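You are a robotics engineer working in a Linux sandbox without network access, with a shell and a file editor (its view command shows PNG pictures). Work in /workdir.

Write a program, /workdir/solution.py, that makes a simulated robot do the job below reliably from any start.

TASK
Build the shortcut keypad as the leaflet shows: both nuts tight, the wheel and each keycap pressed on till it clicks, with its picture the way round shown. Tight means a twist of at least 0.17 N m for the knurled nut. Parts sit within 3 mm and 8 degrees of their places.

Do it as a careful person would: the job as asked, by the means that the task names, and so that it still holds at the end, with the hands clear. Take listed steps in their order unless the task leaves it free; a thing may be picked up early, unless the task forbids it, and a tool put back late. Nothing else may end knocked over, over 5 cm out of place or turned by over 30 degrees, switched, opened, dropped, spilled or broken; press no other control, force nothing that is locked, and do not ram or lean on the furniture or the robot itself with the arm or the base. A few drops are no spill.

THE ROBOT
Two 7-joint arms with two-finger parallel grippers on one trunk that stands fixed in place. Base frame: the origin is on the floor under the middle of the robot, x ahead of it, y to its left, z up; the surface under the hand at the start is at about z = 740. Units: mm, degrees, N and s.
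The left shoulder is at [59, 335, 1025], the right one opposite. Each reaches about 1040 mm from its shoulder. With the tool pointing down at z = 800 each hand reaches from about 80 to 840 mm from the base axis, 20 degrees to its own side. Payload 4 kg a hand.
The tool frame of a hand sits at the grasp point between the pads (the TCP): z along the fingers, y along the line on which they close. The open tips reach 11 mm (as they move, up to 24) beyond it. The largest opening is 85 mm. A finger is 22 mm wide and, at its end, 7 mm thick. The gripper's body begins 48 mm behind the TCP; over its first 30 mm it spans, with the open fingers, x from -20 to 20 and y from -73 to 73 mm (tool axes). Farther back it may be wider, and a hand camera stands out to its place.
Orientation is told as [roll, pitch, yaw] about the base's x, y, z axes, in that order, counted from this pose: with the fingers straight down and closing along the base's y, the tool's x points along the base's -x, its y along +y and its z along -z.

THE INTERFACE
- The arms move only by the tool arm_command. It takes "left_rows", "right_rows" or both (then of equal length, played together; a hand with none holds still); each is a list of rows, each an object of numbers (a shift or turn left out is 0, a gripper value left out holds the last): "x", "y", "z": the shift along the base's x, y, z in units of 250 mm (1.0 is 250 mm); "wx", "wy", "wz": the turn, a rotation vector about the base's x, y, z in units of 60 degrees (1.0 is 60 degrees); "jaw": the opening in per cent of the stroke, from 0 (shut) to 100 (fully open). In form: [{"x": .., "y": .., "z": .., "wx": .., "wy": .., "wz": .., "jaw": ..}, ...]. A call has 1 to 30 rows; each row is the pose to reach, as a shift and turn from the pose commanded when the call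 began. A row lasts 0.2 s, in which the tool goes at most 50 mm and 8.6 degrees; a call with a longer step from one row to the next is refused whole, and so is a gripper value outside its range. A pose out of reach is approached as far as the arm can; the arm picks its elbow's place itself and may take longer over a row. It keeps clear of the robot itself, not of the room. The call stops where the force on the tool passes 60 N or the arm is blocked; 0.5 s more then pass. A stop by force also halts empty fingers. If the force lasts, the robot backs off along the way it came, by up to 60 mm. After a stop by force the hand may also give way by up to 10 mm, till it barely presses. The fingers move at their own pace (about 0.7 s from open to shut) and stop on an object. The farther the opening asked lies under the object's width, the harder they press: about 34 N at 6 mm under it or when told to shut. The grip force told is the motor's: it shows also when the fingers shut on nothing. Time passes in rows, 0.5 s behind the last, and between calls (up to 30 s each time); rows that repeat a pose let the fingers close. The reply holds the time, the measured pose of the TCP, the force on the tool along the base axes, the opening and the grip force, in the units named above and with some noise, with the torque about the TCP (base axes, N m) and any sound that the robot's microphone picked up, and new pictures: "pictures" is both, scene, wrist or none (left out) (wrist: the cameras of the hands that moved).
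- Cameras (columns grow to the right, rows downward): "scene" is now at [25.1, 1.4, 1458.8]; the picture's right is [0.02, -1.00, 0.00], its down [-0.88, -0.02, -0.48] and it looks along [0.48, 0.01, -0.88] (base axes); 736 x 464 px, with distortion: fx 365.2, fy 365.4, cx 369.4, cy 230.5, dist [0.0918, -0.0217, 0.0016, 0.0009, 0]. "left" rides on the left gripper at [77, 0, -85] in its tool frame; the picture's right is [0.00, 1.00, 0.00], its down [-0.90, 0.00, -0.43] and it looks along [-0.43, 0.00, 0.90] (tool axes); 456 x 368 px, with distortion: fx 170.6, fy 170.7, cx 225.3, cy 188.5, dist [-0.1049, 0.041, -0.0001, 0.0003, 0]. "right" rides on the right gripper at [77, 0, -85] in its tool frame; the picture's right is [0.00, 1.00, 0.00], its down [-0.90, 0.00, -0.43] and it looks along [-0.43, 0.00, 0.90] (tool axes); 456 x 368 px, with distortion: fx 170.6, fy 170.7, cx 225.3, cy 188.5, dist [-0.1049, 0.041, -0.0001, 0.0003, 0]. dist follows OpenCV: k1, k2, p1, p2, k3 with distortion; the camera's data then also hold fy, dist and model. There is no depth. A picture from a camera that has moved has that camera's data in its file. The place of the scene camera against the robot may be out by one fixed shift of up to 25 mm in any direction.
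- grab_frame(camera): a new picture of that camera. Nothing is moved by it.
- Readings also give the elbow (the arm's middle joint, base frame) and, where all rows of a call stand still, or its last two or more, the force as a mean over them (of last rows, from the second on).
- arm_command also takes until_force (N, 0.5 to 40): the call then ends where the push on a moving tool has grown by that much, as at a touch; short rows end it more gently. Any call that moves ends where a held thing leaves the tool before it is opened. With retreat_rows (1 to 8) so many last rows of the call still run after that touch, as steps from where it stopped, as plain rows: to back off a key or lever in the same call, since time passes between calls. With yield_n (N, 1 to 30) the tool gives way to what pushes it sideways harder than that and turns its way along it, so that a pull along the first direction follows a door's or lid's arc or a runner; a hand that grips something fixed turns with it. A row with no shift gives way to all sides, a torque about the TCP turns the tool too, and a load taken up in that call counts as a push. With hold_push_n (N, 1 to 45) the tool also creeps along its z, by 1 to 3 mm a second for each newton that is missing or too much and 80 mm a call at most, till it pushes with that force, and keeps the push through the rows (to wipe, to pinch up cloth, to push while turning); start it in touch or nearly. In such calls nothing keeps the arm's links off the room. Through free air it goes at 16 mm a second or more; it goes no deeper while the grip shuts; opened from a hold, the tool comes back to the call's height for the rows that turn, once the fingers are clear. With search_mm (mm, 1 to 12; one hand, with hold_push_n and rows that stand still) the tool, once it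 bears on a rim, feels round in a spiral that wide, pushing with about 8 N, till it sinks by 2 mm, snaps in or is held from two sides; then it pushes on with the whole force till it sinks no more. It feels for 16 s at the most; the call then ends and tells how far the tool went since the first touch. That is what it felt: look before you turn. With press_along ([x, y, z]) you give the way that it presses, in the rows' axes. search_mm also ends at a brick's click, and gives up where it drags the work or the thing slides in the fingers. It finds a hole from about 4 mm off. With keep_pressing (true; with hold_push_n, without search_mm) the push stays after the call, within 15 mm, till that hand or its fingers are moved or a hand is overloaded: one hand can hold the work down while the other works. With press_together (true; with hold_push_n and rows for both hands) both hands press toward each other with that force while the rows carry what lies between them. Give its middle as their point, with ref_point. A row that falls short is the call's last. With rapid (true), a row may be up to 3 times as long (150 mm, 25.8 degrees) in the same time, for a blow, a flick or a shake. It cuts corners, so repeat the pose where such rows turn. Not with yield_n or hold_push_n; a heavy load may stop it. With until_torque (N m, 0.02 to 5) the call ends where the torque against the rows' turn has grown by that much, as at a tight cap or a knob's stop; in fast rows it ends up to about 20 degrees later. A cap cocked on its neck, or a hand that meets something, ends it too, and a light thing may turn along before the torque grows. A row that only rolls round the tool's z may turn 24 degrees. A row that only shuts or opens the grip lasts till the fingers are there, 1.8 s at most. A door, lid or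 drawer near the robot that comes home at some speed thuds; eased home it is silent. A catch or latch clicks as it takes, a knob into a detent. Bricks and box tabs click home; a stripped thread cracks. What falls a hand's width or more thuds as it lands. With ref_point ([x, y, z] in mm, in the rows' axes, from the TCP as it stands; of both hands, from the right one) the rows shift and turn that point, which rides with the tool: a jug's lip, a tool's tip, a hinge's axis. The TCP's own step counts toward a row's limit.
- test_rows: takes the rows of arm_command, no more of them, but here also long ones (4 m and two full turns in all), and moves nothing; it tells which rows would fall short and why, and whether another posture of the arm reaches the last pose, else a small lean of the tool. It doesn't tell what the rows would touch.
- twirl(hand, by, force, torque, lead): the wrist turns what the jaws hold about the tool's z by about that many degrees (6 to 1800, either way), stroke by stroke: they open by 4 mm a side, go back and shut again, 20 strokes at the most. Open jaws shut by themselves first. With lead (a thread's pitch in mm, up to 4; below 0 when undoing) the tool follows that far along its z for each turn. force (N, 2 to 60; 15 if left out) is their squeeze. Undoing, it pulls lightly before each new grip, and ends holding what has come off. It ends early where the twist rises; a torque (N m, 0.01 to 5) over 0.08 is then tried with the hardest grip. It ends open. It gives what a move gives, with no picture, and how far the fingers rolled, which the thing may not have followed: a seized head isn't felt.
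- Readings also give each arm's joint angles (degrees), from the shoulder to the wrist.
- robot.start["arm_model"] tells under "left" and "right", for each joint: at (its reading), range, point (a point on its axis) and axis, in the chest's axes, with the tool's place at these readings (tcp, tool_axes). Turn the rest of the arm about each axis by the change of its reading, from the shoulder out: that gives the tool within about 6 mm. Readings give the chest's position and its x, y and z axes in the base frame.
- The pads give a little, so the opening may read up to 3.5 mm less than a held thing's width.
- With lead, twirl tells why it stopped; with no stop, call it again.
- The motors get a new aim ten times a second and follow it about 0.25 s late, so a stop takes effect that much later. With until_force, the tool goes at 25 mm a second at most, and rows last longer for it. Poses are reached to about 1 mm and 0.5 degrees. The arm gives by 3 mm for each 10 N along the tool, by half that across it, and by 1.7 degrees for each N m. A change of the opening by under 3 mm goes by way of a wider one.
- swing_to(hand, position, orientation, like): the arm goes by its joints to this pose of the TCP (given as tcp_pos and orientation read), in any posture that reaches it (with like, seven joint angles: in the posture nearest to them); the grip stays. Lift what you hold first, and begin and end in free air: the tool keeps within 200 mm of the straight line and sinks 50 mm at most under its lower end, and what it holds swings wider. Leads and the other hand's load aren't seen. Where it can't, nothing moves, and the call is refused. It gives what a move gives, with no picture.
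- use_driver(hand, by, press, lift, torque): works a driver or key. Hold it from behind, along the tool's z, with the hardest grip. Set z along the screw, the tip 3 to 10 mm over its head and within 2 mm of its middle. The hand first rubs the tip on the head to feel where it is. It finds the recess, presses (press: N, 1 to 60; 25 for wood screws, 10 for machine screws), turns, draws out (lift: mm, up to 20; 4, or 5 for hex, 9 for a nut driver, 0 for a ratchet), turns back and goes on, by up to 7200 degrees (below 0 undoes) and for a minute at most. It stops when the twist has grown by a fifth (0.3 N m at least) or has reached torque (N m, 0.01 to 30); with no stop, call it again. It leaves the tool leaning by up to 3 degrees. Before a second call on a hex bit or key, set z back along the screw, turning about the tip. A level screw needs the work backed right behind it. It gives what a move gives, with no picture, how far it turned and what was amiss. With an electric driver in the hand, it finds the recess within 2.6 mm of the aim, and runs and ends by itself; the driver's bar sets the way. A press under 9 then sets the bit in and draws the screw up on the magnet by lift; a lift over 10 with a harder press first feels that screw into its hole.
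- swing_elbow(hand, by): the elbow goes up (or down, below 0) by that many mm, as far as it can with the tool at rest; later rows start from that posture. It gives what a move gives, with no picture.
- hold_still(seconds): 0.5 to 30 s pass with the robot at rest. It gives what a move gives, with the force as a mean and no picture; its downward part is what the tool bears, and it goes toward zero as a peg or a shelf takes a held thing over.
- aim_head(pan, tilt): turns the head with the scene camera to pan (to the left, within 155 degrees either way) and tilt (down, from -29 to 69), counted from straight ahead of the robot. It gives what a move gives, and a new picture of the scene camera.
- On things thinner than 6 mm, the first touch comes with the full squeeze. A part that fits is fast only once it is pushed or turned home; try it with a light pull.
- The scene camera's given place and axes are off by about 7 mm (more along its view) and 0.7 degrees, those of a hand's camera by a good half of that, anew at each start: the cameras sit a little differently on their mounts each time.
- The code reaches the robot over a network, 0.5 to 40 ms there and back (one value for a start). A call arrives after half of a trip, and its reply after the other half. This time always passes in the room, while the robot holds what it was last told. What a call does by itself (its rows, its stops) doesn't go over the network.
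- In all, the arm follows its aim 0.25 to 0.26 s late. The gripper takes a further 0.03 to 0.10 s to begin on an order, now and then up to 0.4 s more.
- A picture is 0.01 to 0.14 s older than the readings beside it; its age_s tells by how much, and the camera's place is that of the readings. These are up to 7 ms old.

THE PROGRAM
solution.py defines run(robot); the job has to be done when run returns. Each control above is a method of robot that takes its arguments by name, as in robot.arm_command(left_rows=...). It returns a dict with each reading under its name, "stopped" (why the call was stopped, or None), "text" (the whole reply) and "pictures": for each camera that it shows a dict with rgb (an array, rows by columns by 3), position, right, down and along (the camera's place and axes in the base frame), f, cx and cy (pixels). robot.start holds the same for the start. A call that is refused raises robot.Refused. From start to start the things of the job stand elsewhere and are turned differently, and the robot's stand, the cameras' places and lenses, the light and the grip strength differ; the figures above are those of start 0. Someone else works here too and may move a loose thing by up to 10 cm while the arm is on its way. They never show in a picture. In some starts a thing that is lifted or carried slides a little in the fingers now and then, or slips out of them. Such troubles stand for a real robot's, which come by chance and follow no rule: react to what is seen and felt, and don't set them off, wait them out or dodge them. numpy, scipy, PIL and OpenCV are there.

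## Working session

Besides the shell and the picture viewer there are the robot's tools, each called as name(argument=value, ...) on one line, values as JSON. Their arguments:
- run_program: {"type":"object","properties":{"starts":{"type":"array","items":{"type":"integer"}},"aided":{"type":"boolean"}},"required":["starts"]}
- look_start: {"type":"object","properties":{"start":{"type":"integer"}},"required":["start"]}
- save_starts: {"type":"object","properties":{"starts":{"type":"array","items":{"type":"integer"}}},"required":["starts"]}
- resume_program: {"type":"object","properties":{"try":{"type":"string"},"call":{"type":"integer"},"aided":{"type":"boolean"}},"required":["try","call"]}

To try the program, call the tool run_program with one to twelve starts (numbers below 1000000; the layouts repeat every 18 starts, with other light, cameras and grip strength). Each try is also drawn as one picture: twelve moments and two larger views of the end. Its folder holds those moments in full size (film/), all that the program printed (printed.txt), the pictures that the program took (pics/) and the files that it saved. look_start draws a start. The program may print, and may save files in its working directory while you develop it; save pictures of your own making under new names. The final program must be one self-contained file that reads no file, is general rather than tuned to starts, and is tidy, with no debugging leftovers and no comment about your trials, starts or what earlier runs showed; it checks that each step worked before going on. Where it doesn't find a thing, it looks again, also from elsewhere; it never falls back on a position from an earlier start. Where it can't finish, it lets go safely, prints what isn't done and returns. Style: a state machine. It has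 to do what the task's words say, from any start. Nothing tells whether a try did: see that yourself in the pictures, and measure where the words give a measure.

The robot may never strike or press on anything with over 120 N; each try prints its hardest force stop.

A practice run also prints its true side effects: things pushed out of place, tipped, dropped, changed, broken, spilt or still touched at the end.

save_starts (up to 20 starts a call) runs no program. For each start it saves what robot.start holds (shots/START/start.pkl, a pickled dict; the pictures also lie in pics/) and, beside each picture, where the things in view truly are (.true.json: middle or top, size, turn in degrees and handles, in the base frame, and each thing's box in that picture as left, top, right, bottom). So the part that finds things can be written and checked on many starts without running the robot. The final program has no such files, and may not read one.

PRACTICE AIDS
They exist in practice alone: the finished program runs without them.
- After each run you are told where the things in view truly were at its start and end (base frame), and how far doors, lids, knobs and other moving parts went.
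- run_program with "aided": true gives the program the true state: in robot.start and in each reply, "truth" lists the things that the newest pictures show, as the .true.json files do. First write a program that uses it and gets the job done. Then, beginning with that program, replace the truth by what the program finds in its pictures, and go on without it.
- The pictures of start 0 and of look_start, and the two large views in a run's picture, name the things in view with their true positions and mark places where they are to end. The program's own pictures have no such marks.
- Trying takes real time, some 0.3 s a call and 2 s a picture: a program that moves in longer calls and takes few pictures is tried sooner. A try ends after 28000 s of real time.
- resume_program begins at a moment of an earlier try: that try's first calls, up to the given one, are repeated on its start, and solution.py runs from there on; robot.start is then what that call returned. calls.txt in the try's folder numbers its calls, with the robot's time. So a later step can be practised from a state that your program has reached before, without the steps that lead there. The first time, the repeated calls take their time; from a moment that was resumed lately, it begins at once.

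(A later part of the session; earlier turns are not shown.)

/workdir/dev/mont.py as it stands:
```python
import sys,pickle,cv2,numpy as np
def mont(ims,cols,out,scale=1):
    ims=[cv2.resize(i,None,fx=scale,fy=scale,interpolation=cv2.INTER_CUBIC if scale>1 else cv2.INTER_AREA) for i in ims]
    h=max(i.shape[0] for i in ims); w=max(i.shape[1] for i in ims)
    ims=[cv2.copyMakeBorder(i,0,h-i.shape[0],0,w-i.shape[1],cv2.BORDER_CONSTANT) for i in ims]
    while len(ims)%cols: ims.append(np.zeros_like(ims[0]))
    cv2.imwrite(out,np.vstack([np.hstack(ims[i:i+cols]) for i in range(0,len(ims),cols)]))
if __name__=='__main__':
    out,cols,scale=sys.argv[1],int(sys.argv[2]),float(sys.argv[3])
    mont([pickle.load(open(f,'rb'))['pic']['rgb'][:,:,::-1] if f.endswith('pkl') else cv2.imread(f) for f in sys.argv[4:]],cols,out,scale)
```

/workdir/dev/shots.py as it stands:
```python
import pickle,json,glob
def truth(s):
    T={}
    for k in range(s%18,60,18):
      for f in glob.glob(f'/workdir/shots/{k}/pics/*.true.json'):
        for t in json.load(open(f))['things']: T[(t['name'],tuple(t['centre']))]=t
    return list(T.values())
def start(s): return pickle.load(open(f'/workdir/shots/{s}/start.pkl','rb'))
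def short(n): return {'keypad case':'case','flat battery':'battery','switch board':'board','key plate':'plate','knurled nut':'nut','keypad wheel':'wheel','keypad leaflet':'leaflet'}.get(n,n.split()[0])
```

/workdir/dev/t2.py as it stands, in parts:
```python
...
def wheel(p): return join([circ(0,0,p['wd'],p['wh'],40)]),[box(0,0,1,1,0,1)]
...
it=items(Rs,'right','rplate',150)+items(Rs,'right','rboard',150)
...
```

View /workdir/tmp/a.png

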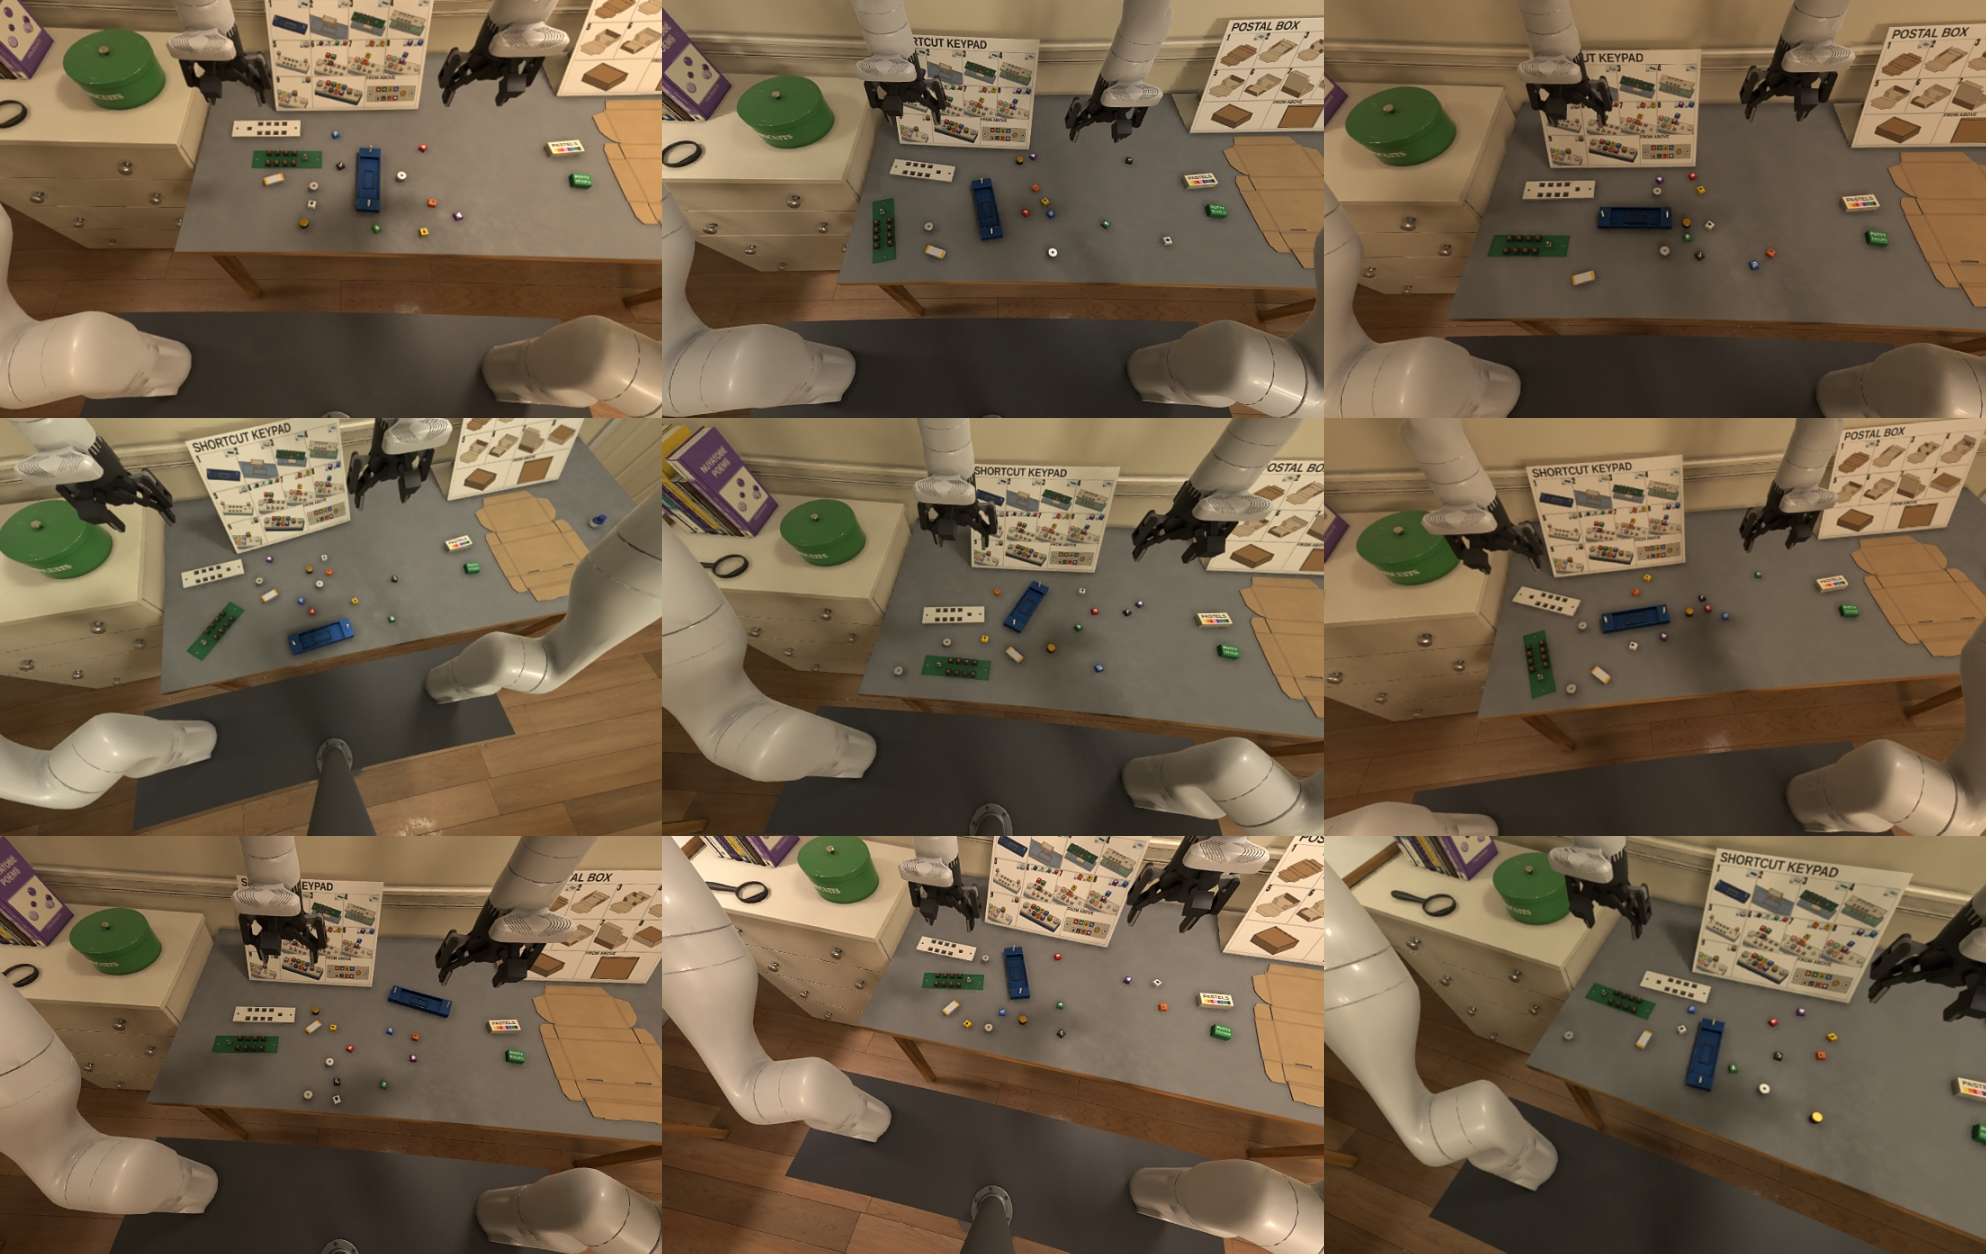

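View /workdir/tmp/b.png

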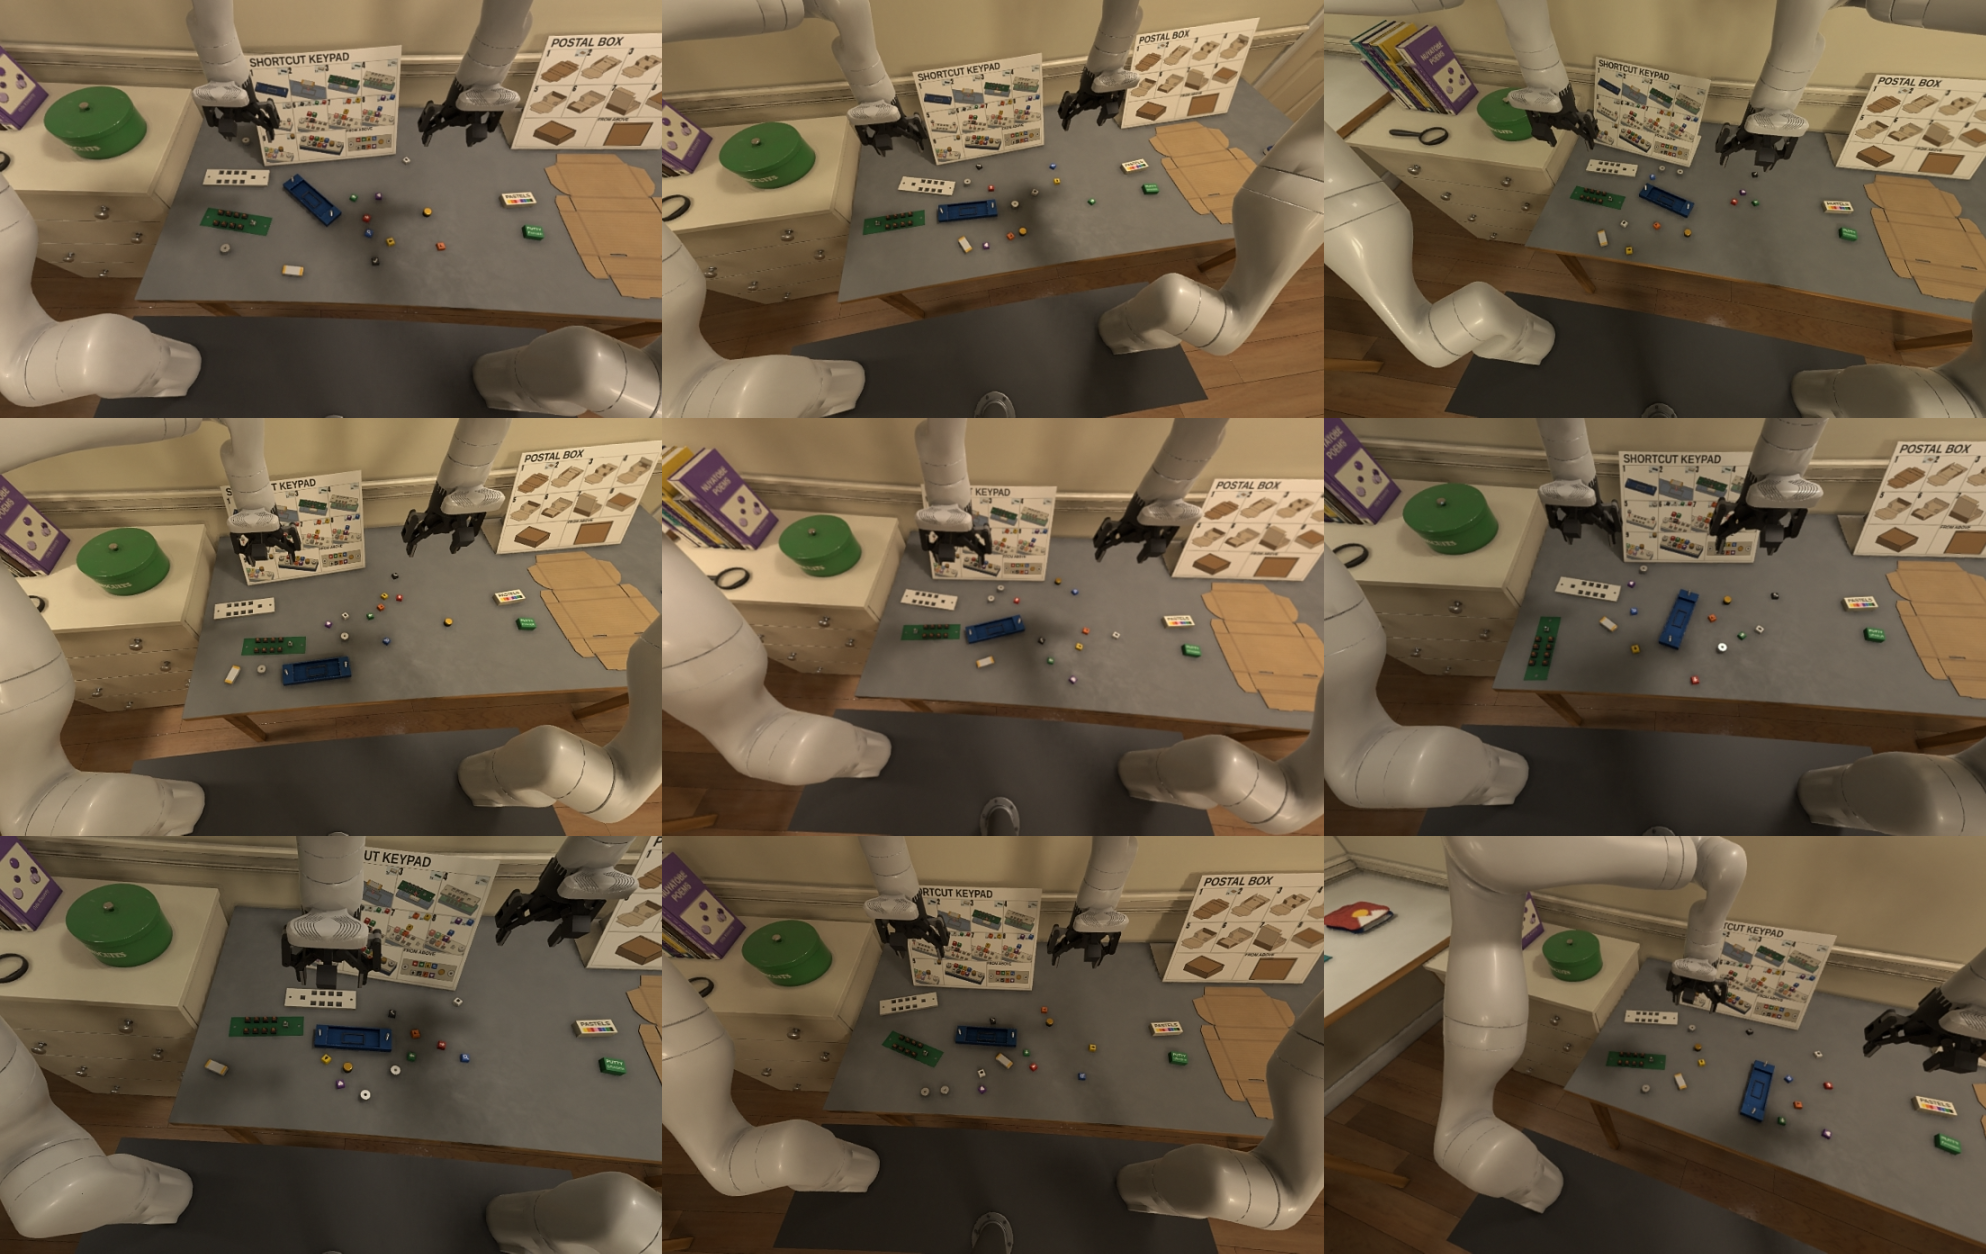

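```bash
cd /workdir; python3 dev/mont.py tmp/a.png 4 1 runs/006_start0/{battery_over,board_over,plate_over,nut_over}.pkl runs/009_start0/{green_grip,black_over,wheel_over,wheel_done}.pkl; cd dev; python3 -c "
from shots import *
import numpy as np
for s in range(28):
    st=start(s)
    print(s,st['chest position'],np.round(st['chest axes'][0],3),st['head pan, tilt'],st['left_tcp_pos'],st['left_orientation'],st['right_tcp_pos'],st['right_orientation'],[t['foot_top_z'] for t in truth(s) if 'case' in t['name']][:1], st['left_joint angles'][6],st['right_joint angles'][6])
"; cat ../runs/009_start0/solution.py | tail -n 50
```

```text
0 [0.1, 0.0, 1024.7] [1. 0. 0.] [1.0, 61.3] [506.8, 196.3, 1012.2] [0.0, 0.0, 0.1] [486.3, -243.0, 1035.5] [0.0, -0.1, 0.0] [[740.0, 782.0]] 143.9 143.8
1 [0.1, -0.0, 1024.8] [1. 0. 0.] [0.2, 59.1] [517.2, 167.0, 1017.9] [0.0, 0.0, 0.0] [494.5, -225.0, 989.5] [0.0, 0.0, 0.0] [[740.0, 782.0]] 143.1 141.9
2 [0.3, -0.0, 1025.0] [1. 0. 0.] [0.7, 58.3] [512.3, 180.1, 1022.9] [0.0, -0.1, 0.0] [504.9, -201.3, 1046.5] [0.0, 0.0, 0.0] [[740.0, 782.0]] 144.6 145.3
3 [-0.1, -0.0, 1024.7] [1. 0. 0.] [-12.7, 68.8] [468.9, 275.3, 1052.0] [0.0, -0.1, 0.0] [416.2, -196.0, 1073.6] [0.1, -0.1, 0.0] [[740.0, 782.0]] 147.1 142.5
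4 [-0.0, 0.1, 1025.0] [1. 0. 0.] [4.7, 60.6] [448.4, 100.9, 1055.8] [0.0, 0.0, 0.1] [449.5, -305.4, 1042.4] [0.0, 0.0, 0.0] [[740.0, 782.0]] 141.6 137.1
5 [0.1, 0.0, 1025.0] [1. 0. 0.] [-5.6, 57.2] [496.1, 222.3, 1024.8] [0.0, 0.0, 0.0] [539.1, -320.3, 988.8] [0.0, -0.1, 0.0] [[740.0, 782.0]] 151.9 149.5
6 [0.0, -0.1, 1024.8] [1. 0. 0.] [5.1, 58.7] [439.9, 133.8, 1087.2] [0.0, 0.0, 0.0] [411.7, -204.6, 1080.8] [0.0, 0.0, 0.0] [[740.0, 782.0]] 142.4 138.7
7 [-0.2, -0.1, 1024.8] [1. 0. 0.] [13.0, 65.6] [494.5, 225.3, 983.1] [0.0, 0.0, 0.1] [507.4, -194.3, 1051.4] [0.0, 0.0, 0.0] [[740.0, 782.0]] 142.4 144.7
8 [-0.1, -0.1, 1024.7] [1. 0. 0.] [21.1, 59.7] [455.3, 297.3, 1043.0] [0.0, -0.1, 0.1] [420.7, -185.9, 1078.4] [0.1, -0.1, 0.0] [[740.0, 782.0]] 148.6 145.4
9 [-0.1, -0.0, 1024.7] [1. 0. 0.] [2.1, 58.8] [503.0, 205.2, 979.7] [0.0, 0.0, 0.1] [490.7, -233.8, 988.7] [0.0, -0.1, 0.0] [[740.0, 782.0]] 145.1 141.5
10 [0.0, 0.1, 1024.8] [1. 0. 0.] [-9.4, 57.7] [525.0, 139.9, 996.2] [0.0, 0.0, 0.1] [529.2, -336.7, 1001.4] [0.0, -0.1, 0.0] [[740.0, 782.0]] 145.6 150.0
11 [-0.0, 0.2, 1025.0] [1. 0. 0.] [9.2, 56.5] [454.8, 298.2, 1044.2] [0.0, -0.1, 0.1] [445.6, -113.5, 1054.8] [0.0, 0.0, 0.0] [[740.0, 782.0]] 135.7 139.9
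12 [0.2, -0.1, 1024.7] [1. 0. 0.] [-4.6, 58.0] [532.6, 108.2, 1000.7] [0.0, 0.0, 0.0] [481.0, -253.0, 1049.4] [0.0, -0.1, 0.0] [[740.0, 782.0]] 142.2 138.1
13 [0.1, 0.1, 1024.8] [1. 0. 0.] [3.4, 60.7] [443.0, 122.2, 1047.7] [0.0, 0.0, 0.0] [484.7, -246.0, 1037.9] [0.0, 0.0, 0.0] [[740.0, 782.0]] 142.2 139.7
14 [-0.1, 0.1, 1024.7] [1. 0. 0.] [3.6, 59.5] [512.7, 179.9, 996.7] [0.0, 0.0, 0.1] [439.7, -135.4, 1062.6] [0.1, -0.1, 0.0] [[740.0, 782.0]] 149.0 140.8
15 [-0.0, 0.1, 1024.8] [1. 0. 0.] [3.9, 61.2] [375.1, 28.3, 1045.8] [0.0, 0.0, 0.0] [528.8, -329.1, 997.4] [0.0, 0.0, 0.0] [[740.0, 782.0]] 134.9 154.4
16 [-0.2, 0.1, 1024.9] [1. 0. 0.] [3.5, 60.5] [506.0, 198.3, 1020.5] [0.0, 0.0, 0.0] [515.5, -171.4, 997.7] [0.0, 0.0, 0.0] [[740.0, 782.0]] 142.9 141.8
17 [-0.1, 0.2, 1024.5] [1. 0. 0.] [20.0, 53.0] [532.2, 109.6, 982.7] [0.0, 0.0, 0.1] [460.1, -289.4, 1041.3] [0.0, 0.0, 0.0] [[740.0, 782.0]] 141.8 137.0
18 [0.1, -0.1, 1024.9] [1. 0. 0.] [-1.7, 56.3] [514.7, 174.6, 981.5] [0.0, 0.0, 0.0] [457.2, -293.9, 1041.9] [0.0, 0.0, 0.0] [[740.0, 782.0]] 144.4 137.1
19 [0.0, 0.2, 1024.9] [1. 0. 0.] [-3.1, 58.9] [441.7, 127.7, 1051.8] [0.0, 0.0, 0.0] [494.9, -224.0, 1008.0] [0.0, 0.0, 0.0] [[740.0, 782.0]] 143.7 143.7
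20 [-0.0, 0.0, 1024.8] [1. 0. 0.] [18.2, 62.1] [499.9, 213.1, 988.1] [0.0, 0.0, 0.0] [508.4, -191.8, 999.8] [0.0, 0.0, 0.0] [[740.0, 782.0]] 141.7 141.7
21 [0.0, -0.1, 1024.7] [1. 0. 0.] [-0.1, 63.1] [497.0, 219.7, 1059.5] [0.0, 0.0, 0.1] [514.8, -174.8, 1005.5] [0.0, -0.1, 0.0] [[740.0, 782.0]] 158.4 141.2
22 [0.1, -0.0, 1024.9] [1. 0. 0.] [-0.2, 60.8] [519.4, 160.3, 1035.7] [0.0, 0.0, 0.1] [462.5, -285.8, 1028.5] [0.0, 0.0, 0.0] [[740.0, 782.0]] 143.7 135.3
23 [-0.0, 0.0, 1024.8] [1. 0. 0.] [-7.0, 58.4] [525.8, 137.8, 1012.4] [0.0, -0.1, 0.0] [490.9, -233.0, 1051.9] [0.0, -0.1, 0.0] [[740.0, 782.0]] 140.0 140.8
24 [0.1, 0.1, 1024.9] [1. 0. 0.] [8.0, 66.6] [434.5, 150.5, 1089.7] [0.0, 0.0, 0.1] [474.1, -265.9, 1038.2] [0.0, -0.1, 0.0] [[740.0, 782.0]] 144.6 136.6
25 [0.0, 0.0, 1024.8] [1. 0. 0.] [-5.0, 57.3] [508.8, 190.7, 987.9] [0.0, 0.0, 0.1] [487.2, -240.9, 1007.1] [0.0, -0.1, 0.0] [[740.0, 782.0]] 143.9 143.6
26 [0.1, -0.1, 1024.9] [1. 0. 0.] [3.4, 65.7] [460.6, 288.8, 1076.7] [0.0, -0.1, 0.1] [511.4, -184.1, 1029.3] [0.0, -0.1, 0.0] [[740.0, 782.0]] 151.1 142.9
27 [-0.0, 0.1, 1024.8] [1. 0. 0.] [3.5, 59.5] [479.3, 256.2, 1018.9] [0.0, 0.0, 0.1] [425.3, -174.9, 1067.8] [0.0, 0.0, 0.0] [[740.0, 782.0]] 143.6 142.1
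    r+=[rect(*k,14.7,14.7,8,7,7) for k in K]
    return join(r),[box(0,0,190,58,0,8),box(-83,0,24,24,8,30)]+[box(*k,10,10,8,14) for k in K]
def look(A,case,yaw,name):
    mv(A,at(case,0,0,90)+rz(yaw)@[40,0,0],yaw,jaw=60); r=A.shot(name)
    print([(t['name'],t['centre'],t['yaw'],t['tilt'],t['foot_top_z']) for t in r['truth'] if t['centre'][2]>760 and t['centre'][2]<800])
    par=dict(HE,plate=case.copy(),platez=20.6)
    bundle([(load(name+'.pkl'),A.side,'plate')],dict(plate=plate),par,['plate','platez'],[6,4,3,2,1.5])
    return par['plate']
def roll(A,deg,step,tag,dz=0,**kw):
    n=int(np.ceil(abs(deg)/step))
    A.take(A.r.arm_command(**{A.side+'_rows':[dict(wz=deg*i/n/60,z=dz*i/n/250) for i in range(1,n+1)]},**kw)); brief(A,tag)
    y=A.last[A.side+'_orientation'][2]; A.yaw+=deg/2; A.yaw+=(y-A.yaw+180)%360-180; A.sync()
def tr(A,name):
    r=A.shot(name); print([(t['name'][:8],t['centre'],t['yaw'],t['tilt'],t['foot_top_z']) for t in r['truth'] if t['centre'][2]>760 and t['centre'][2]<800 and t['name'] not in('switch board','key plate')])
def run(robot):
    L=Arm(robot,'left'); A=Arm(robot,'right'); L.yaw=-4; A.yaw=-30
    case=np.array([498.98, -82.04, -4.46])
    for k in range(3):
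        roll(L,240,23,'back')
        fine(L,at(case,-83,0,24+34),236)
        still(L,'grip',jaw=20.5)
        roll(L,-240,20,'roll',until_torque=0.1)
        if L.last['stopped']: break
        still(L,jaw=32)
    tr(L,'n0')
    for k in range(8):
        if L.yaw<60:
            still(L,jaw=32); roll(L,200,23,'back'); fine(L,at(case,-83,0,24+34),L.yaw)
        still(L,'grip',jaw=0)
        try: roll(L,-60,3,'pushroll',until_torque=0.2,hold_push_n=15)
        except robot.Refused as e: print(e); break
        if L.last['stopped']: break
    L.take(robot.hold_still(seconds=1)); brief(L,'held')
    still(L,'open',jaw=32); tr(L,'n9')
    mv(L,L.cp+[0,0,30],L.yaw)
    case=look(L,case,120,'a')
    def cap(name,src,gy,slot,cy,err,h=1.5,top=39.5,w=18,**kw):
        mv(L,at(src,0,0,85),gy,jaw=w+10)
        fine(L,at(src,0,0,24+h),gy)
        still(L,name+' grip',jaw=0); L.shot(name+'_grip')
        mv(L,at(src,0,0,85),gy); mv(L,at(case,*slot,85),cy)
        fine(L,at(case,slot[0]+err,slot[1],24+h+top),cy,'over'); L.shot(name+'_over')
        for f in kw.pop('fs'): still(L,f'push{f}',hold=7,hold_push_n=f,**kw)
        still(L,'open',jaw=w+4); tr(L,name+'_done')
        mv(L,L.cp+[0,0,30],cy)
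    cap('white',np.array([423.47,63.39,80.64]),80.64,(-50,-17),case[2]+180,0,fs=[3,8,14,20,28])
    cap('black',np.array([542.6,-9.13,-55.54]),124.46,(-27,-17),case[2]+180,0,fs=[25],search_mm=3)
    cap('green',np.array([359.03,-97.88,-152.25]),207.75,(-27,17),case[2]+180,2,fs=[25],search_mm=3)
    cap('wheel',np.array([369.2,80.5,0]),176,(49,0),case[2]+180,0,h=4,top=43,w=22,fs=[3,8,14,20,28])
    case=look(L,case,120,'b')
```

View /workdir/tmp/a.png

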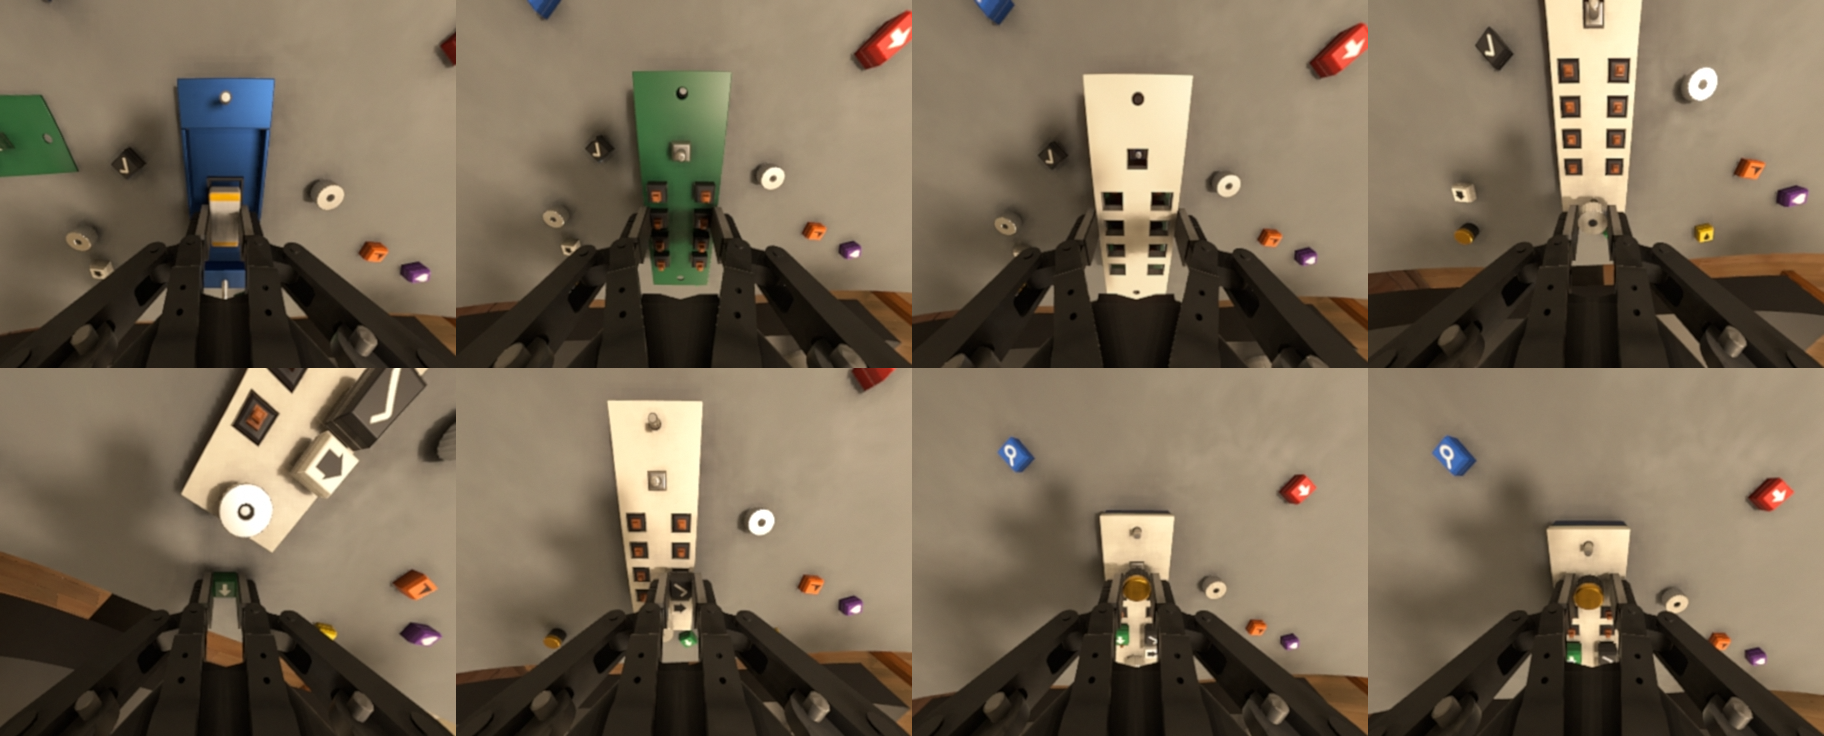

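```bash
mkdir -p /workdir/dev/src /workdir/dev/old; cd /workdir/dev; mv t.py t2.py t3.py t4.py exp_head.py base.py old/; 
cat > src/10_geometry.py <<'EOF'
"""Builds the shortcut keypad of the leaflet: battery, board, plate, two nuts, eight caps, wheel.

Lengths are in mm and angles in degrees. Poses are 4 x 4 matrices in the base frame, with
heights counted from the table top. A part's frame lies in the middle of its underside. The
keypad's x axis points to the wheel. A hand's frame lies at the TCP with z up and y along the
closing line; its camera rides on the -x side.
"""
from dataclasses import dataclass, field
from itertools import product

import cv2
import numpy as np
from numpy.linalg import inv, norm
from scipy.ndimage import gaussian_filter, gaussian_filter1d, maximum_filter
from scipy.optimize import least_squares
from scipy.spatial import cKDTree
from scipy.spatial.transform import Rotation

TABLE = 740.0


class Setback(Exception):
    """A step did not work out; the text says what was seen or felt."""


# ---------------------------------------------------------------- geometry

def frame(x=0.0, y=0.0, z=0.0, yaw=0.0, pitch=0.0, roll=0.0):
    pose = np.eye(4)
    pose[:3, :3] = Rotation.from_euler("xyz", [roll, pitch, yaw], degrees=True).as_matrix()
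    pose[:3, 3] = x, y, z
    return pose


def moved(pose, points):
    return np.asarray(points, float) @ pose[:3, :3].T + pose[:3, 3]


def heading(pose):
    return np.degrees(np.arctan2(pose[1, 0], pose[0, 0]))


def level(pose, z):
    """The pose set upright at height z."""
    return frame(pose[0, 3], pose[1, 3], z, heading(pose))


def apart(a, b):
    return norm(a[:2, 3] - b[:2, 3])


def wrap(angle, period=360.0):
    return (angle + period / 2) % period - period / 2


def turn_between(a, b):
    """The rotation vector that takes pose a to pose b."""
    return Rotation.from_matrix(b[:3, :3] @ a[:3, :3].T).as_rotvec(degrees=True)


def lattice(half_x, half_y, step):
    """A grid of points in the plane z = 0, indexed [x, y], with the origin in its middle."""
    nx, ny = int(half_x / step), int(half_y / step)
    x, y = np.mgrid[-nx:nx + 1, -ny:ny + 1] * float(step)
    return np.dstack([x, y, 0 * x])


def block(x, y, length, width, bottom, top):
    return [[x - length / 2, y - width / 2, bottom], [x + length / 2, y + width / 2, top]]


def screened(points, eye, blocks):
    """Tells for each point whether one of the blocks lies between it and the eye."""
    ray = eye - points
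    ray[np.abs(ray) < 1e-9] = 1e-9
    hit = np.zeros(points.shape[:-1], bool)
    for low, high in np.array(blocks, float):
        a, b = (low + 0.02 - points) / ray, (high - 0.02 - points) / ray
        enter, leave = np.minimum(a, b).max(-1), np.maximum(a, b).min(-1)
        hit |= (leave > np.maximum(enter, 0)) & (enter < 1)
    return hit


def gap(pose, balls, solids):
    """The least distance from balls (x, y, z, radius) riding on a pose to (pose, blocks) solids."""
    least = 1000.0
    for place, blocks in solids:
        points = moved(inv(place) @ pose, balls[:, :3])[:, None]
        low, high = np.array(blocks, float).transpose(1, 0, 2)
        distance = norm(points - np.clip(points, low, high), axis=2) - balls[:, 3:]
        least = min(least, distance.min())
    return least

EOF
cat > src/30_view.py <<'EOF'

# ---------------------------------------------------------------- seeing

class View:
    """A picture, the pose of its camera, and the (pose, blocks) solids that hide parts of it."""

    def __init__(self, picture, pose, screens=()):
        self.picture, self.pose, self.screens = picture, pose, list(screens)
        self.rgb = np.asarray(picture["rgb"], np.float32)

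    def pixels(self, points):
        lens = self.picture
        x, y, z = np.moveaxis(moved(inv(self.pose), points), -1, 0)
        x, y = x / np.maximum(z, 1.0), y / np.maximum(z, 1.0)
        k1, k2, p1, p2, k3 = lens["dist"]
        r = np.minimum(x * x + y * y, 4.0)
        gain = 1 + r * (k1 + r * (k2 + r * k3))
        u = x * gain + 2 * p1 * x * y + p2 * (r + 2 * x * x)
        v = y * gain + 2 * p2 * x * y + p1 * (r + 2 * y * y)
        return np.stack([lens["f"] * u + lens["cx"], lens["fy"] * v + lens["cy"]], -1) - 0.5

    def sees(self, points):
        pixels = self.pixels(points)
        seen = ((pixels > 3) & (pixels < np.array(self.rgb.shape[1::-1]) - 4)).all(-1)
        for place, blocks in self.screens:
            local = inv(place)
            seen &= ~screened(moved(local, points), moved(local, self.pose[:3, 3]), blocks)
        return seen

    def sample(self, pixels):
        return cv2.remap(self.rgb, pixels.astype(np.float32), None, cv2.INTER_CUBIC,
                         borderMode=cv2.BORDER_REPLICATE).clip(0)

    def colours(self, points):
        return self.sample(self.pixels(points))

EOF
cat > src/50_hand.py <<'EOF'

# ---------------------------------------------------------------- the arms

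MOUNT = frame(-77, 0, 85, yaw=90, roll=-154.55)
TRAVEL = 84.0       # TCP height at which fingers and load clear the finished keypad
REACH = 712.0       # from the shoulder, seen from above, with the fingers pointing down


def overhang(opening):
    """How far the fingertips reach beyond the TCP."""
    return float(np.interp(opening, [0, 22, 35, 48, 58, 72, 85],
                           [24.0, 23.9, 23.0, 21.3, 19.3, 15.6, 10.8]))


def hand_blocks(opening):
    """What the gripper hides from its own camera."""
    blocks = [block(0, 0, 50, 150, 45, 80)]
    for side in (-1, 1):
        blocks += [block(0, side * (opening / 2 + 8), 24, 15, -overhang(opening) - 1, 20),
                   block(0, side * (opening / 2 + 24), 40, 50, 32 - overhang(opening), 50)]
    return blocks


def hand_balls(opening):
    """Balls that enclose the fingers, the gripper, its camera and the wrist."""
    tip = -overhang(opening)
    balls = [(0, 0, z, 46) for z in range(95, 340, 30)]
    balls += [(-77, y, 98, 26) for y in (-35, 0, 35)]
    for side in (-1, 1):
        balls += [(0, side * 48, z, 26) for z in (52, 72)]
        for x in (-7, 0, 7):
            balls += [(x, side * (opening / 2 + r), tip + z, r)
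                      for z, r in ((4, 4), (11, 4), (19, 5), (28, 6), (38, 8), (50, 14))]
    return np.array(balls, float)


class Hand:
    def __init__(self, robot, side):
        self.robot, self.side = robot, side
        self.sign = 1 if side == "left" else -1
        self.shoulder = frame(59, 335 * self.sign)
        self.rest = frame(330, 400 * self.sign, 270, 60 * self.sign)
        self.mount = MOUNT
        self.read(robot.start)

    def read(self, reply):
        x, y, z = reply[self.side + "_tcp_pos"]
        roll, pitch, yaw = reply[self.side + "_orientation"]
        self.pose = frame(x, y, z - TABLE, yaw, pitch, roll)
        rough = self.neutral(self.pose) - self.sign * reply[self.side + "_joint angles"][6]
        self.yaw = rough + wrap(yaw - rough)
        self.opening = reply[self.side + "_grip_width"]
        self.twist = reply[self.side + "_ft_torque"][2]
        self.stopped = bool(reply["stopped"])
        self.text = reply["text"]

    def neutral(self, pose):
        """The yaw at which the last joint is in the middle of its range at this place."""
        x, y = pose[:2, 3] - self.shoulder[:2, 3]
        return np.degrees(np.arctan2(y, x)) + 160 * self.sign

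    def wound(self, pose):
        """How far the last joint is from the middle of its range in this pose."""
        return wrap(heading(pose) - self.neutral(pose))

    def play(self, steps, jaw=None, **options):
        """Runs rows given as (shift in mm, rotation vector in degrees)."""
        rows = [dict(zip(("x", "y", "z", "wx", "wy", "wz"),
                         (np.asarray(step) / [250, 250, 250, 60, 60, 60]).tolist()))
                for step in steps]
        if jaw is not None:
            rows[0]["jaw"] = float(np.clip(jaw / 0.85, 0, 100))
        self.read(self.robot.arm_command(**{self.side + "_rows": rows}, **options))

    def set_jaw(self, opening):
        self.play(np.zeros((1, 6)), opening)

    def error(self, goal):
        return np.r_[goal[:3, 3] - self.pose[:3, 3], turn_between(self.pose, goal)]

    def move(self, goal, pace=40.0, **options):
        """A short straight move, at most pace mm in a row."""
        step = self.error(goal)
        count = min(int(max(norm(step[:3]) / pace, norm(step[3:]) / 8.4)) + 1, 30)
        self.play(np.linspace(0, 1, count + 1)[1:, None] * step, **options)

    def rise(self, by, **options):
        self.move(frame(z=by) @ self.pose, **options)

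    def settle(self, goal, within=0.4, lever=20.0):
        """Corrects the pose until points up to lever mm from the TCP are on their marks."""
        for _ in range(8):
            error = self.error(goal)
            if np.hypot(norm(error[:2]), lever * np.radians(error[5])) < within and abs(error[2]) < 1:
                break
            self.play([0.8 * error.clip(-4, 4)])

    def course(self, corners, pivot):
        """Stations (x, y, z, yaw) along the corner poses; the wrist rolls at corner number pivot."""
        places = np.array([pose[:3, 3] for pose in corners])
        yaws = self.yaw, self.neutral(corners[-1]) + self.wound(corners[-1])
        marks = [np.r_[place, yaws[0]] for place in places[:pivot + 1]]
        marks += [np.r_[place, yaws[1]] for place in places[pivot:]]
        stations = marks[:1]
        for a, b in zip(marks, marks[1:]):
            count = int(np.ceil(max(norm(b[:3] - a[:3]) / 48, abs(b[3] - a[3]) / 23)))
            stations += list(np.linspace(a, b, count + 1)[1:])
        return np.array(stations)

    def follow(self, stations, jaw=None):
        for first in range(0, len(stations) - 1, 30):
            steps = stations[first + 1:first + 31] - stations[first]
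            self.play(np.insert(steps, [3, 3], 0, axis=1), jaw)
            if self.stopped:
                break

    def look(self):
        picture = self.robot.grab_frame(camera=self.side)["pictures"][self.side]
        return View(picture, self.pose @ self.mount, [(self.pose, hand_blocks(self.opening))])

EOF
cat > collect.py <<'EOF'
import pickle,time
def run(robot):
    t0=time.time()
    H={s:Hand(robot,s) for s in('left','right')}
    n=[0]
    def go(h,goal,jaw=None):
        c=[h.pose,goal]
        h.follow(h.course(c,int(goal[0,3]<h.pose[0,3])),jaw)
        e=h.error(goal)
        if norm(e[:3])>3 or norm(e[3:])>2 or h.stopped: print('SHORT',h.side,goal[:3,3].round(),round(h.wound(goal)),e.round(1),h.text[-300:])
    def shot(h,tag):
        r=robot.grab_frame(camera=h.side); n[0]+=1
        pickle.dump(dict(pic=r['pictures'][h.side],pose=h.pose,opening=h.opening,side=h.side,truth=r['truth'],tag=tag),open('v%02d_%s.pkl'%(n[0],tag),'wb'))
    for h in H.values(): go(h,h.rest)
    r=robot.aim_head(pan=0,tilt=55)
    pickle.dump(dict(pic=r['pictures']['scene'],truth=r['truth']),open('scene.pkl','wb'))
    sh={'keypad case':'case','flat battery':'battery','switch board':'board','key plate':'plate','knurled nut':'nut','keypad wheel':'wheel','keypad leaflet':'leaflet'}
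    T=[(sh.get(t['name'],t['name'].split()[0]),frame(*t['centre'][:2],0,t['yaw'])) for t in r['truth'] if t['name'] in sh or 'keycap' in t['name']]
    lf=[p for k,p in T if k=='leaflet'] or [frame(740,0,0,-90)]
    sol=[(lf[0]@frame(0,-96,0,roll=63),[block(0,148,420,297,-3,0)])]
    def cost(h,p): return max(0,apart(p,h.shoulder)-690)+5*max(0,25-gap(p,hand_balls(85),sol))+max(0,abs((p@MOUNT)[1,3])-360)
    for h in H.values():
        big=min([t for t in T if t[0] in('case','plate','board')],key=lambda t:apart(t[1],h.shoulder)+(0 if t[0]!='board' else 500))
        for w,side,z in((-140,50,95),(-50,-50,150),(40,50,150),(130,-50,95)):
            c=[frame(big[1][0,3]-b,big[1][1,3],z,h.neutral(big[1])+w*h.sign)@frame(40,s) for b in(0,25,50,75,100) for s in(side,0,-side)]
            go(h,min(c,key=lambda p:cost(h,p)),85); shot(h,'cal_'+big[0])
        mine=[t for t in T if t[0]!='leaflet' and t[1][1,3]*h.sign>0]
        for k,p in sorted(mine,key=lambda t:abs(t[1][1,3])):
            c=[frame(*p[:2,3],TRAVEL,h.neutral(p)+w*h.sign)@frame(o) for o in(50,20,0) for w in(-110,-70,-145,110)]
            g=min(c,key=lambda p:cost(h,p))
            if cost(h,g)>30: print('skip',k); continue
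            go(h,g,32 if k not in('case','plate','board') else 75); shot(h,k)
        go(h,h.rest)
    print('real',time.time()-t0,h.text[:20])
EOF
cat src/10_geometry.py src/30_view.py src/50_hand.py collect.py > ../solution.py; cd ..; python3 -c "
from solution import *
print(MOUNT.round(2))"
```

```text
[[  0.     0.9   -0.43 -77.  ]
 [  1.    -0.     0.     0.  ]
 [  0.    -0.43  -0.9   85.  ]
 [  0.     0.     0.     1.  ]]
```

```bash
cd /workdir/dev; sed -i 's/roll=-154.55/roll=154.55/' src/50_hand.py; cat src/10_geometry.py src/30_view.py src/50_hand.py collect.py > ../solution.py; cd ..; python3 -c "
from solution import *
print(MOUNT.round(2))"
```

```text
[[  0.     0.9    0.43 -77.  ]
 [  1.    -0.    -0.     0.  ]
 [ -0.     0.43  -0.9   85.  ]
 [  0.     0.     0.     1.  ]]
```

run_program(starts=[1,2], aided=true)

```text
start 1: the program ran to its end; ended at 63 s after 49 calls; force stops 0; side effects: none; picture: runs/011_start1/film.png
truly, at the start (base frame, mm): keypad case middle [455.0, 17.0, 761.0], turned -170.0 degrees; flat battery middle [323.0, 148.0, 746.0], turned 70.0 degrees; switch board middle [394.0, 295.0, 751.0], turned 12.0 degrees; key plate middle [591.0, 214.0, 744.0], turned -98.0 degrees; knurled nut middle [320.0, -156.0, 748.0], turned -18.0 degrees; knurled nut middle [394.0, 171.0, 748.0], turned -19.0 degrees; red keycap middle [442.0, -95.0, 746.0], turned -136.0 degrees; green keycap middle [407.0, -311.0, 746.0], turned 44.0 degrees; yellow keycap middle [479.0, -152.0, 746.0], turned 127.0 degrees; blue keycap middle [438.0, -165.0, 746.0], turned 36.0 degrees; white keycap middle [360.0, -457.0, 746.0], turned -173.0 degrees; black keycap middle [631.0, -425.0, 746.0], turned -111.0 degrees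; orange keycap middle [526.0, -128.0, 746.0], turned 45.0 degrees; purple keycap middle [649.0, -129.0, 746.0], turned 51.0 degrees; keypad wheel middle [630.0, -86.0, 748.0], turned 103.0 degrees; keypad leaflet middle [786.0, 86.0, 873.0], turned -93.0 degrees
truly, at the end (base frame, mm): keypad case middle [455.0, 17.0, 761.0], turned -170.0 degrees; flat battery middle [323.0, 148.0, 746.0], turned 70.0 degrees; switch board middle [347.0, 316.0, 751.0], turned 4.0 degrees; key plate middle [591.0, 214.0, 744.0], turned -98.0 degrees; knurled nut middle [320.0, -156.0, 748.0], turned -18.0 degrees; knurled nut middle [394.0, 171.0, 748.0], turned -19.0 degrees; red keycap middle [442.0, -95.0, 746.0], turned -136.0 degrees; green keycap middle [407.0, -311.0, 746.0], turned 44.0 degrees; yellow keycap middle [479.0, -152.0, 746.0], turned 127.0 degrees; blue keycap middle [438.0, -165.0, 746.0], turned 36.0 degrees; white keycap middle [360.0, -457.0, 746.0], turned -173.0 degrees; black keycap middle [631.0, -425.0, 746.0], turned -111.0 degrees; orange keycap middle [526.0, -128.0, 746.0], turned 45.0 degrees; purple keycap middle [649.0, -129.0, 746.0], turned 51.0 degrees; keypad wheel middle [630.0, -86.0, 748.0], turned 103.0 degrees; putty eraser middle [448.0, -610.0, 749.0], turned -98.0 degrees
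SHORT left [504.  27.  84.] -114 [ 1.9  1.4 -2.6  0.1  0.   0.4] rce: 0.1
right_joint angles: [-90.0, 1.0, -74.5, 113.3, 1.2, 66.4, 135.2]
right_elbow: [52.8, -331.8, 1447.0]
left joints allow a turn about the tool's z of: [90.0, -350.0]
chest position: [0.1, -0.0, 1024.8]
chest axes: [[1.0, 0.0, 0.0], [0.0, 1.0, 0.0], [0.0, 0.0, 1.0]]
head pan, tilt: [0.0, 55.0]
SHORT left [371. 161.  84.] -116 [-0.  -0.7  3.   0.1  0.1 -0.2] 
right_joint angles: [-89.9, 1.0, -74.5, 113.3, 1.2, 66.4, 135.2]
right_elbow: [52.8, -331.8, 1447.0]
left joints allow a turn about the tool's z of: [110.0, -360.0]
chest position: [0.1, -0.0, 1024.8]
chest axes: [[1.0, 0.0001, 0.0], [-0.0001, 1.0, 0.0], [0.0, 0.0, 1.0]]
head pan, tilt: [0.0, 55.0]
SHORT right [423. -39. 150.] 53 [ 1.7 -1.9  1.8 -0.1 -0.3  0. ] ce: 0.1
right_joint angles: [47.3, 30.8, 12.8, 96.6, -8.3, 53.6, 80.3]
right_elbow: [210.6, -172.7, 1383.5]
right joints allow a turn about the tool's z of: [300.0, -160.0]
chest position: [0.1, -0.0, 1024.8]
chest axes: [[1.0, 0.0, 0.0], [0.0, 1.0, 0.0], [0.0, 0.0, 1.0]]
head pan, tilt: [0.0, 55.0]
SHORT right [487.  73.  95.] -132 [-1.   2.3  2.2  0.3  0.  -0.1] 
right_joint angles: [75.3, 73.1, 86.3, 73.6, -72.4, 91.3, -70.3]
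right_elbow: [171.8, 58.7, 1140.0]
right joints allow a turn about the tool's z of: [100.0, -320.0]
chest position: [0.1, -0.0, 1024.8]
chest axes: [[1.0, 0.0001, 0.0], [-0.0001, 1.0, 0.0], [0.0, 0.0, 1.0]]
head pan, tilt: [0.0, 55.0]
SHORT right [630. -86.  84.] 145 [ 0.2 -2.4 -1.8 -0.3 -0.2  0.1] _joint angles: [3.0, 63.8, -52.4, 61.2, 47.2, 74.4, 139.5]
right_elbow: [433.9, -320.0, 1214.4]
right joints allow a turn about the tool's z of: [360.0, -40.0]
chest position: [0.1, 0.1, 1024.8]
chest axes: [[1.0, -0.0001, 0.0], [0.0001, 1.0, -0.0001], [0.0, 0.0001, 1.0]]
head pan, tilt: [0.0, 55.0]
skip purple
SHORT right [ 524. -174.   84.] 114 [-1.1  3.1 -0.7  0.1  0.  -0.4] right_joint angles: [-9.3, 48.7, -46.9, 94.1, 41.5, 56.2, 101.7]
right_elbow: [366.7, -389.0, 1303.8]
right joints allow a turn about the tool's z of: [360.0, -90.0]
chest position: [0.1, -0.0, 1024.8]
chest axes: [[1.0, -0.0001, 0.0], [0.0001, 1.0, 0.0], [0.0, 0.0, 1.0]]
head pan, tilt: [0.0, 55.0]
real 52.220720291137695 time_s: 62.9
left_tc

start 2: the program ran to its end; ended at 69 s after 51 calls; force stops 0; side effects: none; picture: runs/011_start2/film.png
truly, at the start (base frame, mm): keypad case middle [448.0, 80.0, 761.0], turned -90.0 degrees; flat battery middle [286.0, 194.0, 746.0], turned 107.0 degrees; switch board middle [371.0, 340.0, 751.0], turned -90.0 degrees; key plate middle [538.0, 294.0, 744.0], turned -88.0 degrees; knurled nut middle [354.0, 3.0, 748.0], turned -178.0 degrees; knurled nut middle [531.0, 24.0, 748.0], turned -143.0 degrees; red keycap middle [588.0, -76.0, 746.0], turned 123.0 degrees; green keycap middle [394.0, -54.0, 746.0], turned 5.0 degrees; yellow keycap middle [541.0, -97.0, 746.0], turned -156.0 degrees; blue keycap middle [323.0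, -210.0, 746.0], turned -162.0 degrees; white keycap middle [429.0, -113.0, 746.0], turned 143.0 degrees; black keycap middle [345.0, -82.0, 746.0], turned -56.0 degrees; orange keycap middle [355.0, -254.0, 746.0], turned -130.0 degrees; purple keycap middle [575.0, 17.0, 746.0], turned 51.0 degrees; keypad wheel middle [433.0, -53.0, 748.0], turned -177.0 degrees; keypad leaflet middle [717.0, 126.0, 873.0], turned -89.0 degrees
truly, at the end (base frame, mm): keypad case middle [448.0, 80.0, 761.0], turned -90.0 degrees; flat battery middle [286.0, 194.0, 746.0], turned 107.0 degrees; switch board middle [371.0, 340.0, 751.0], turned -90.0 degrees; key plate middle [538.0, 294.0, 744.0], turned -88.0 degrees; knurled nut middle [354.0, 3.0, 748.0], turned -178.0 degrees; knurled nut middle [531.0, 24.0, 748.0], turned -143.0 degrees; red keycap middle [588.0, -76.0, 746.0], turned 123.0 degrees; green keycap middle [394.0, -54.0, 746.0], turned 5.0 degrees; yellow keycap middle [541.0, -97.0, 746.0], turned -156.0 degrees; blue keycap middle [323.0, -210.0, 746.0], turned -162.0 degrees; white keycap middle [429.0, -113.0, 746.0], turned 143.0 degrees; black keycap middle [345.0, -82.0, 746.0], turned -56.0 degrees; orange keycap middle [355.0, -254.0, 746.0], turned -130.0 degrees; purple keycap middle [575.0, 17.0, 746.0], turned 51.0 degrees; keypad wheel middle [433.0, -53.0, 748.0], turned -177.0 degrees; putty eraser middle [398.0, -510.0, 749.0], turned -98.0 degrees
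real 54.52249550819397 time_s: 69.4
left_tc
```

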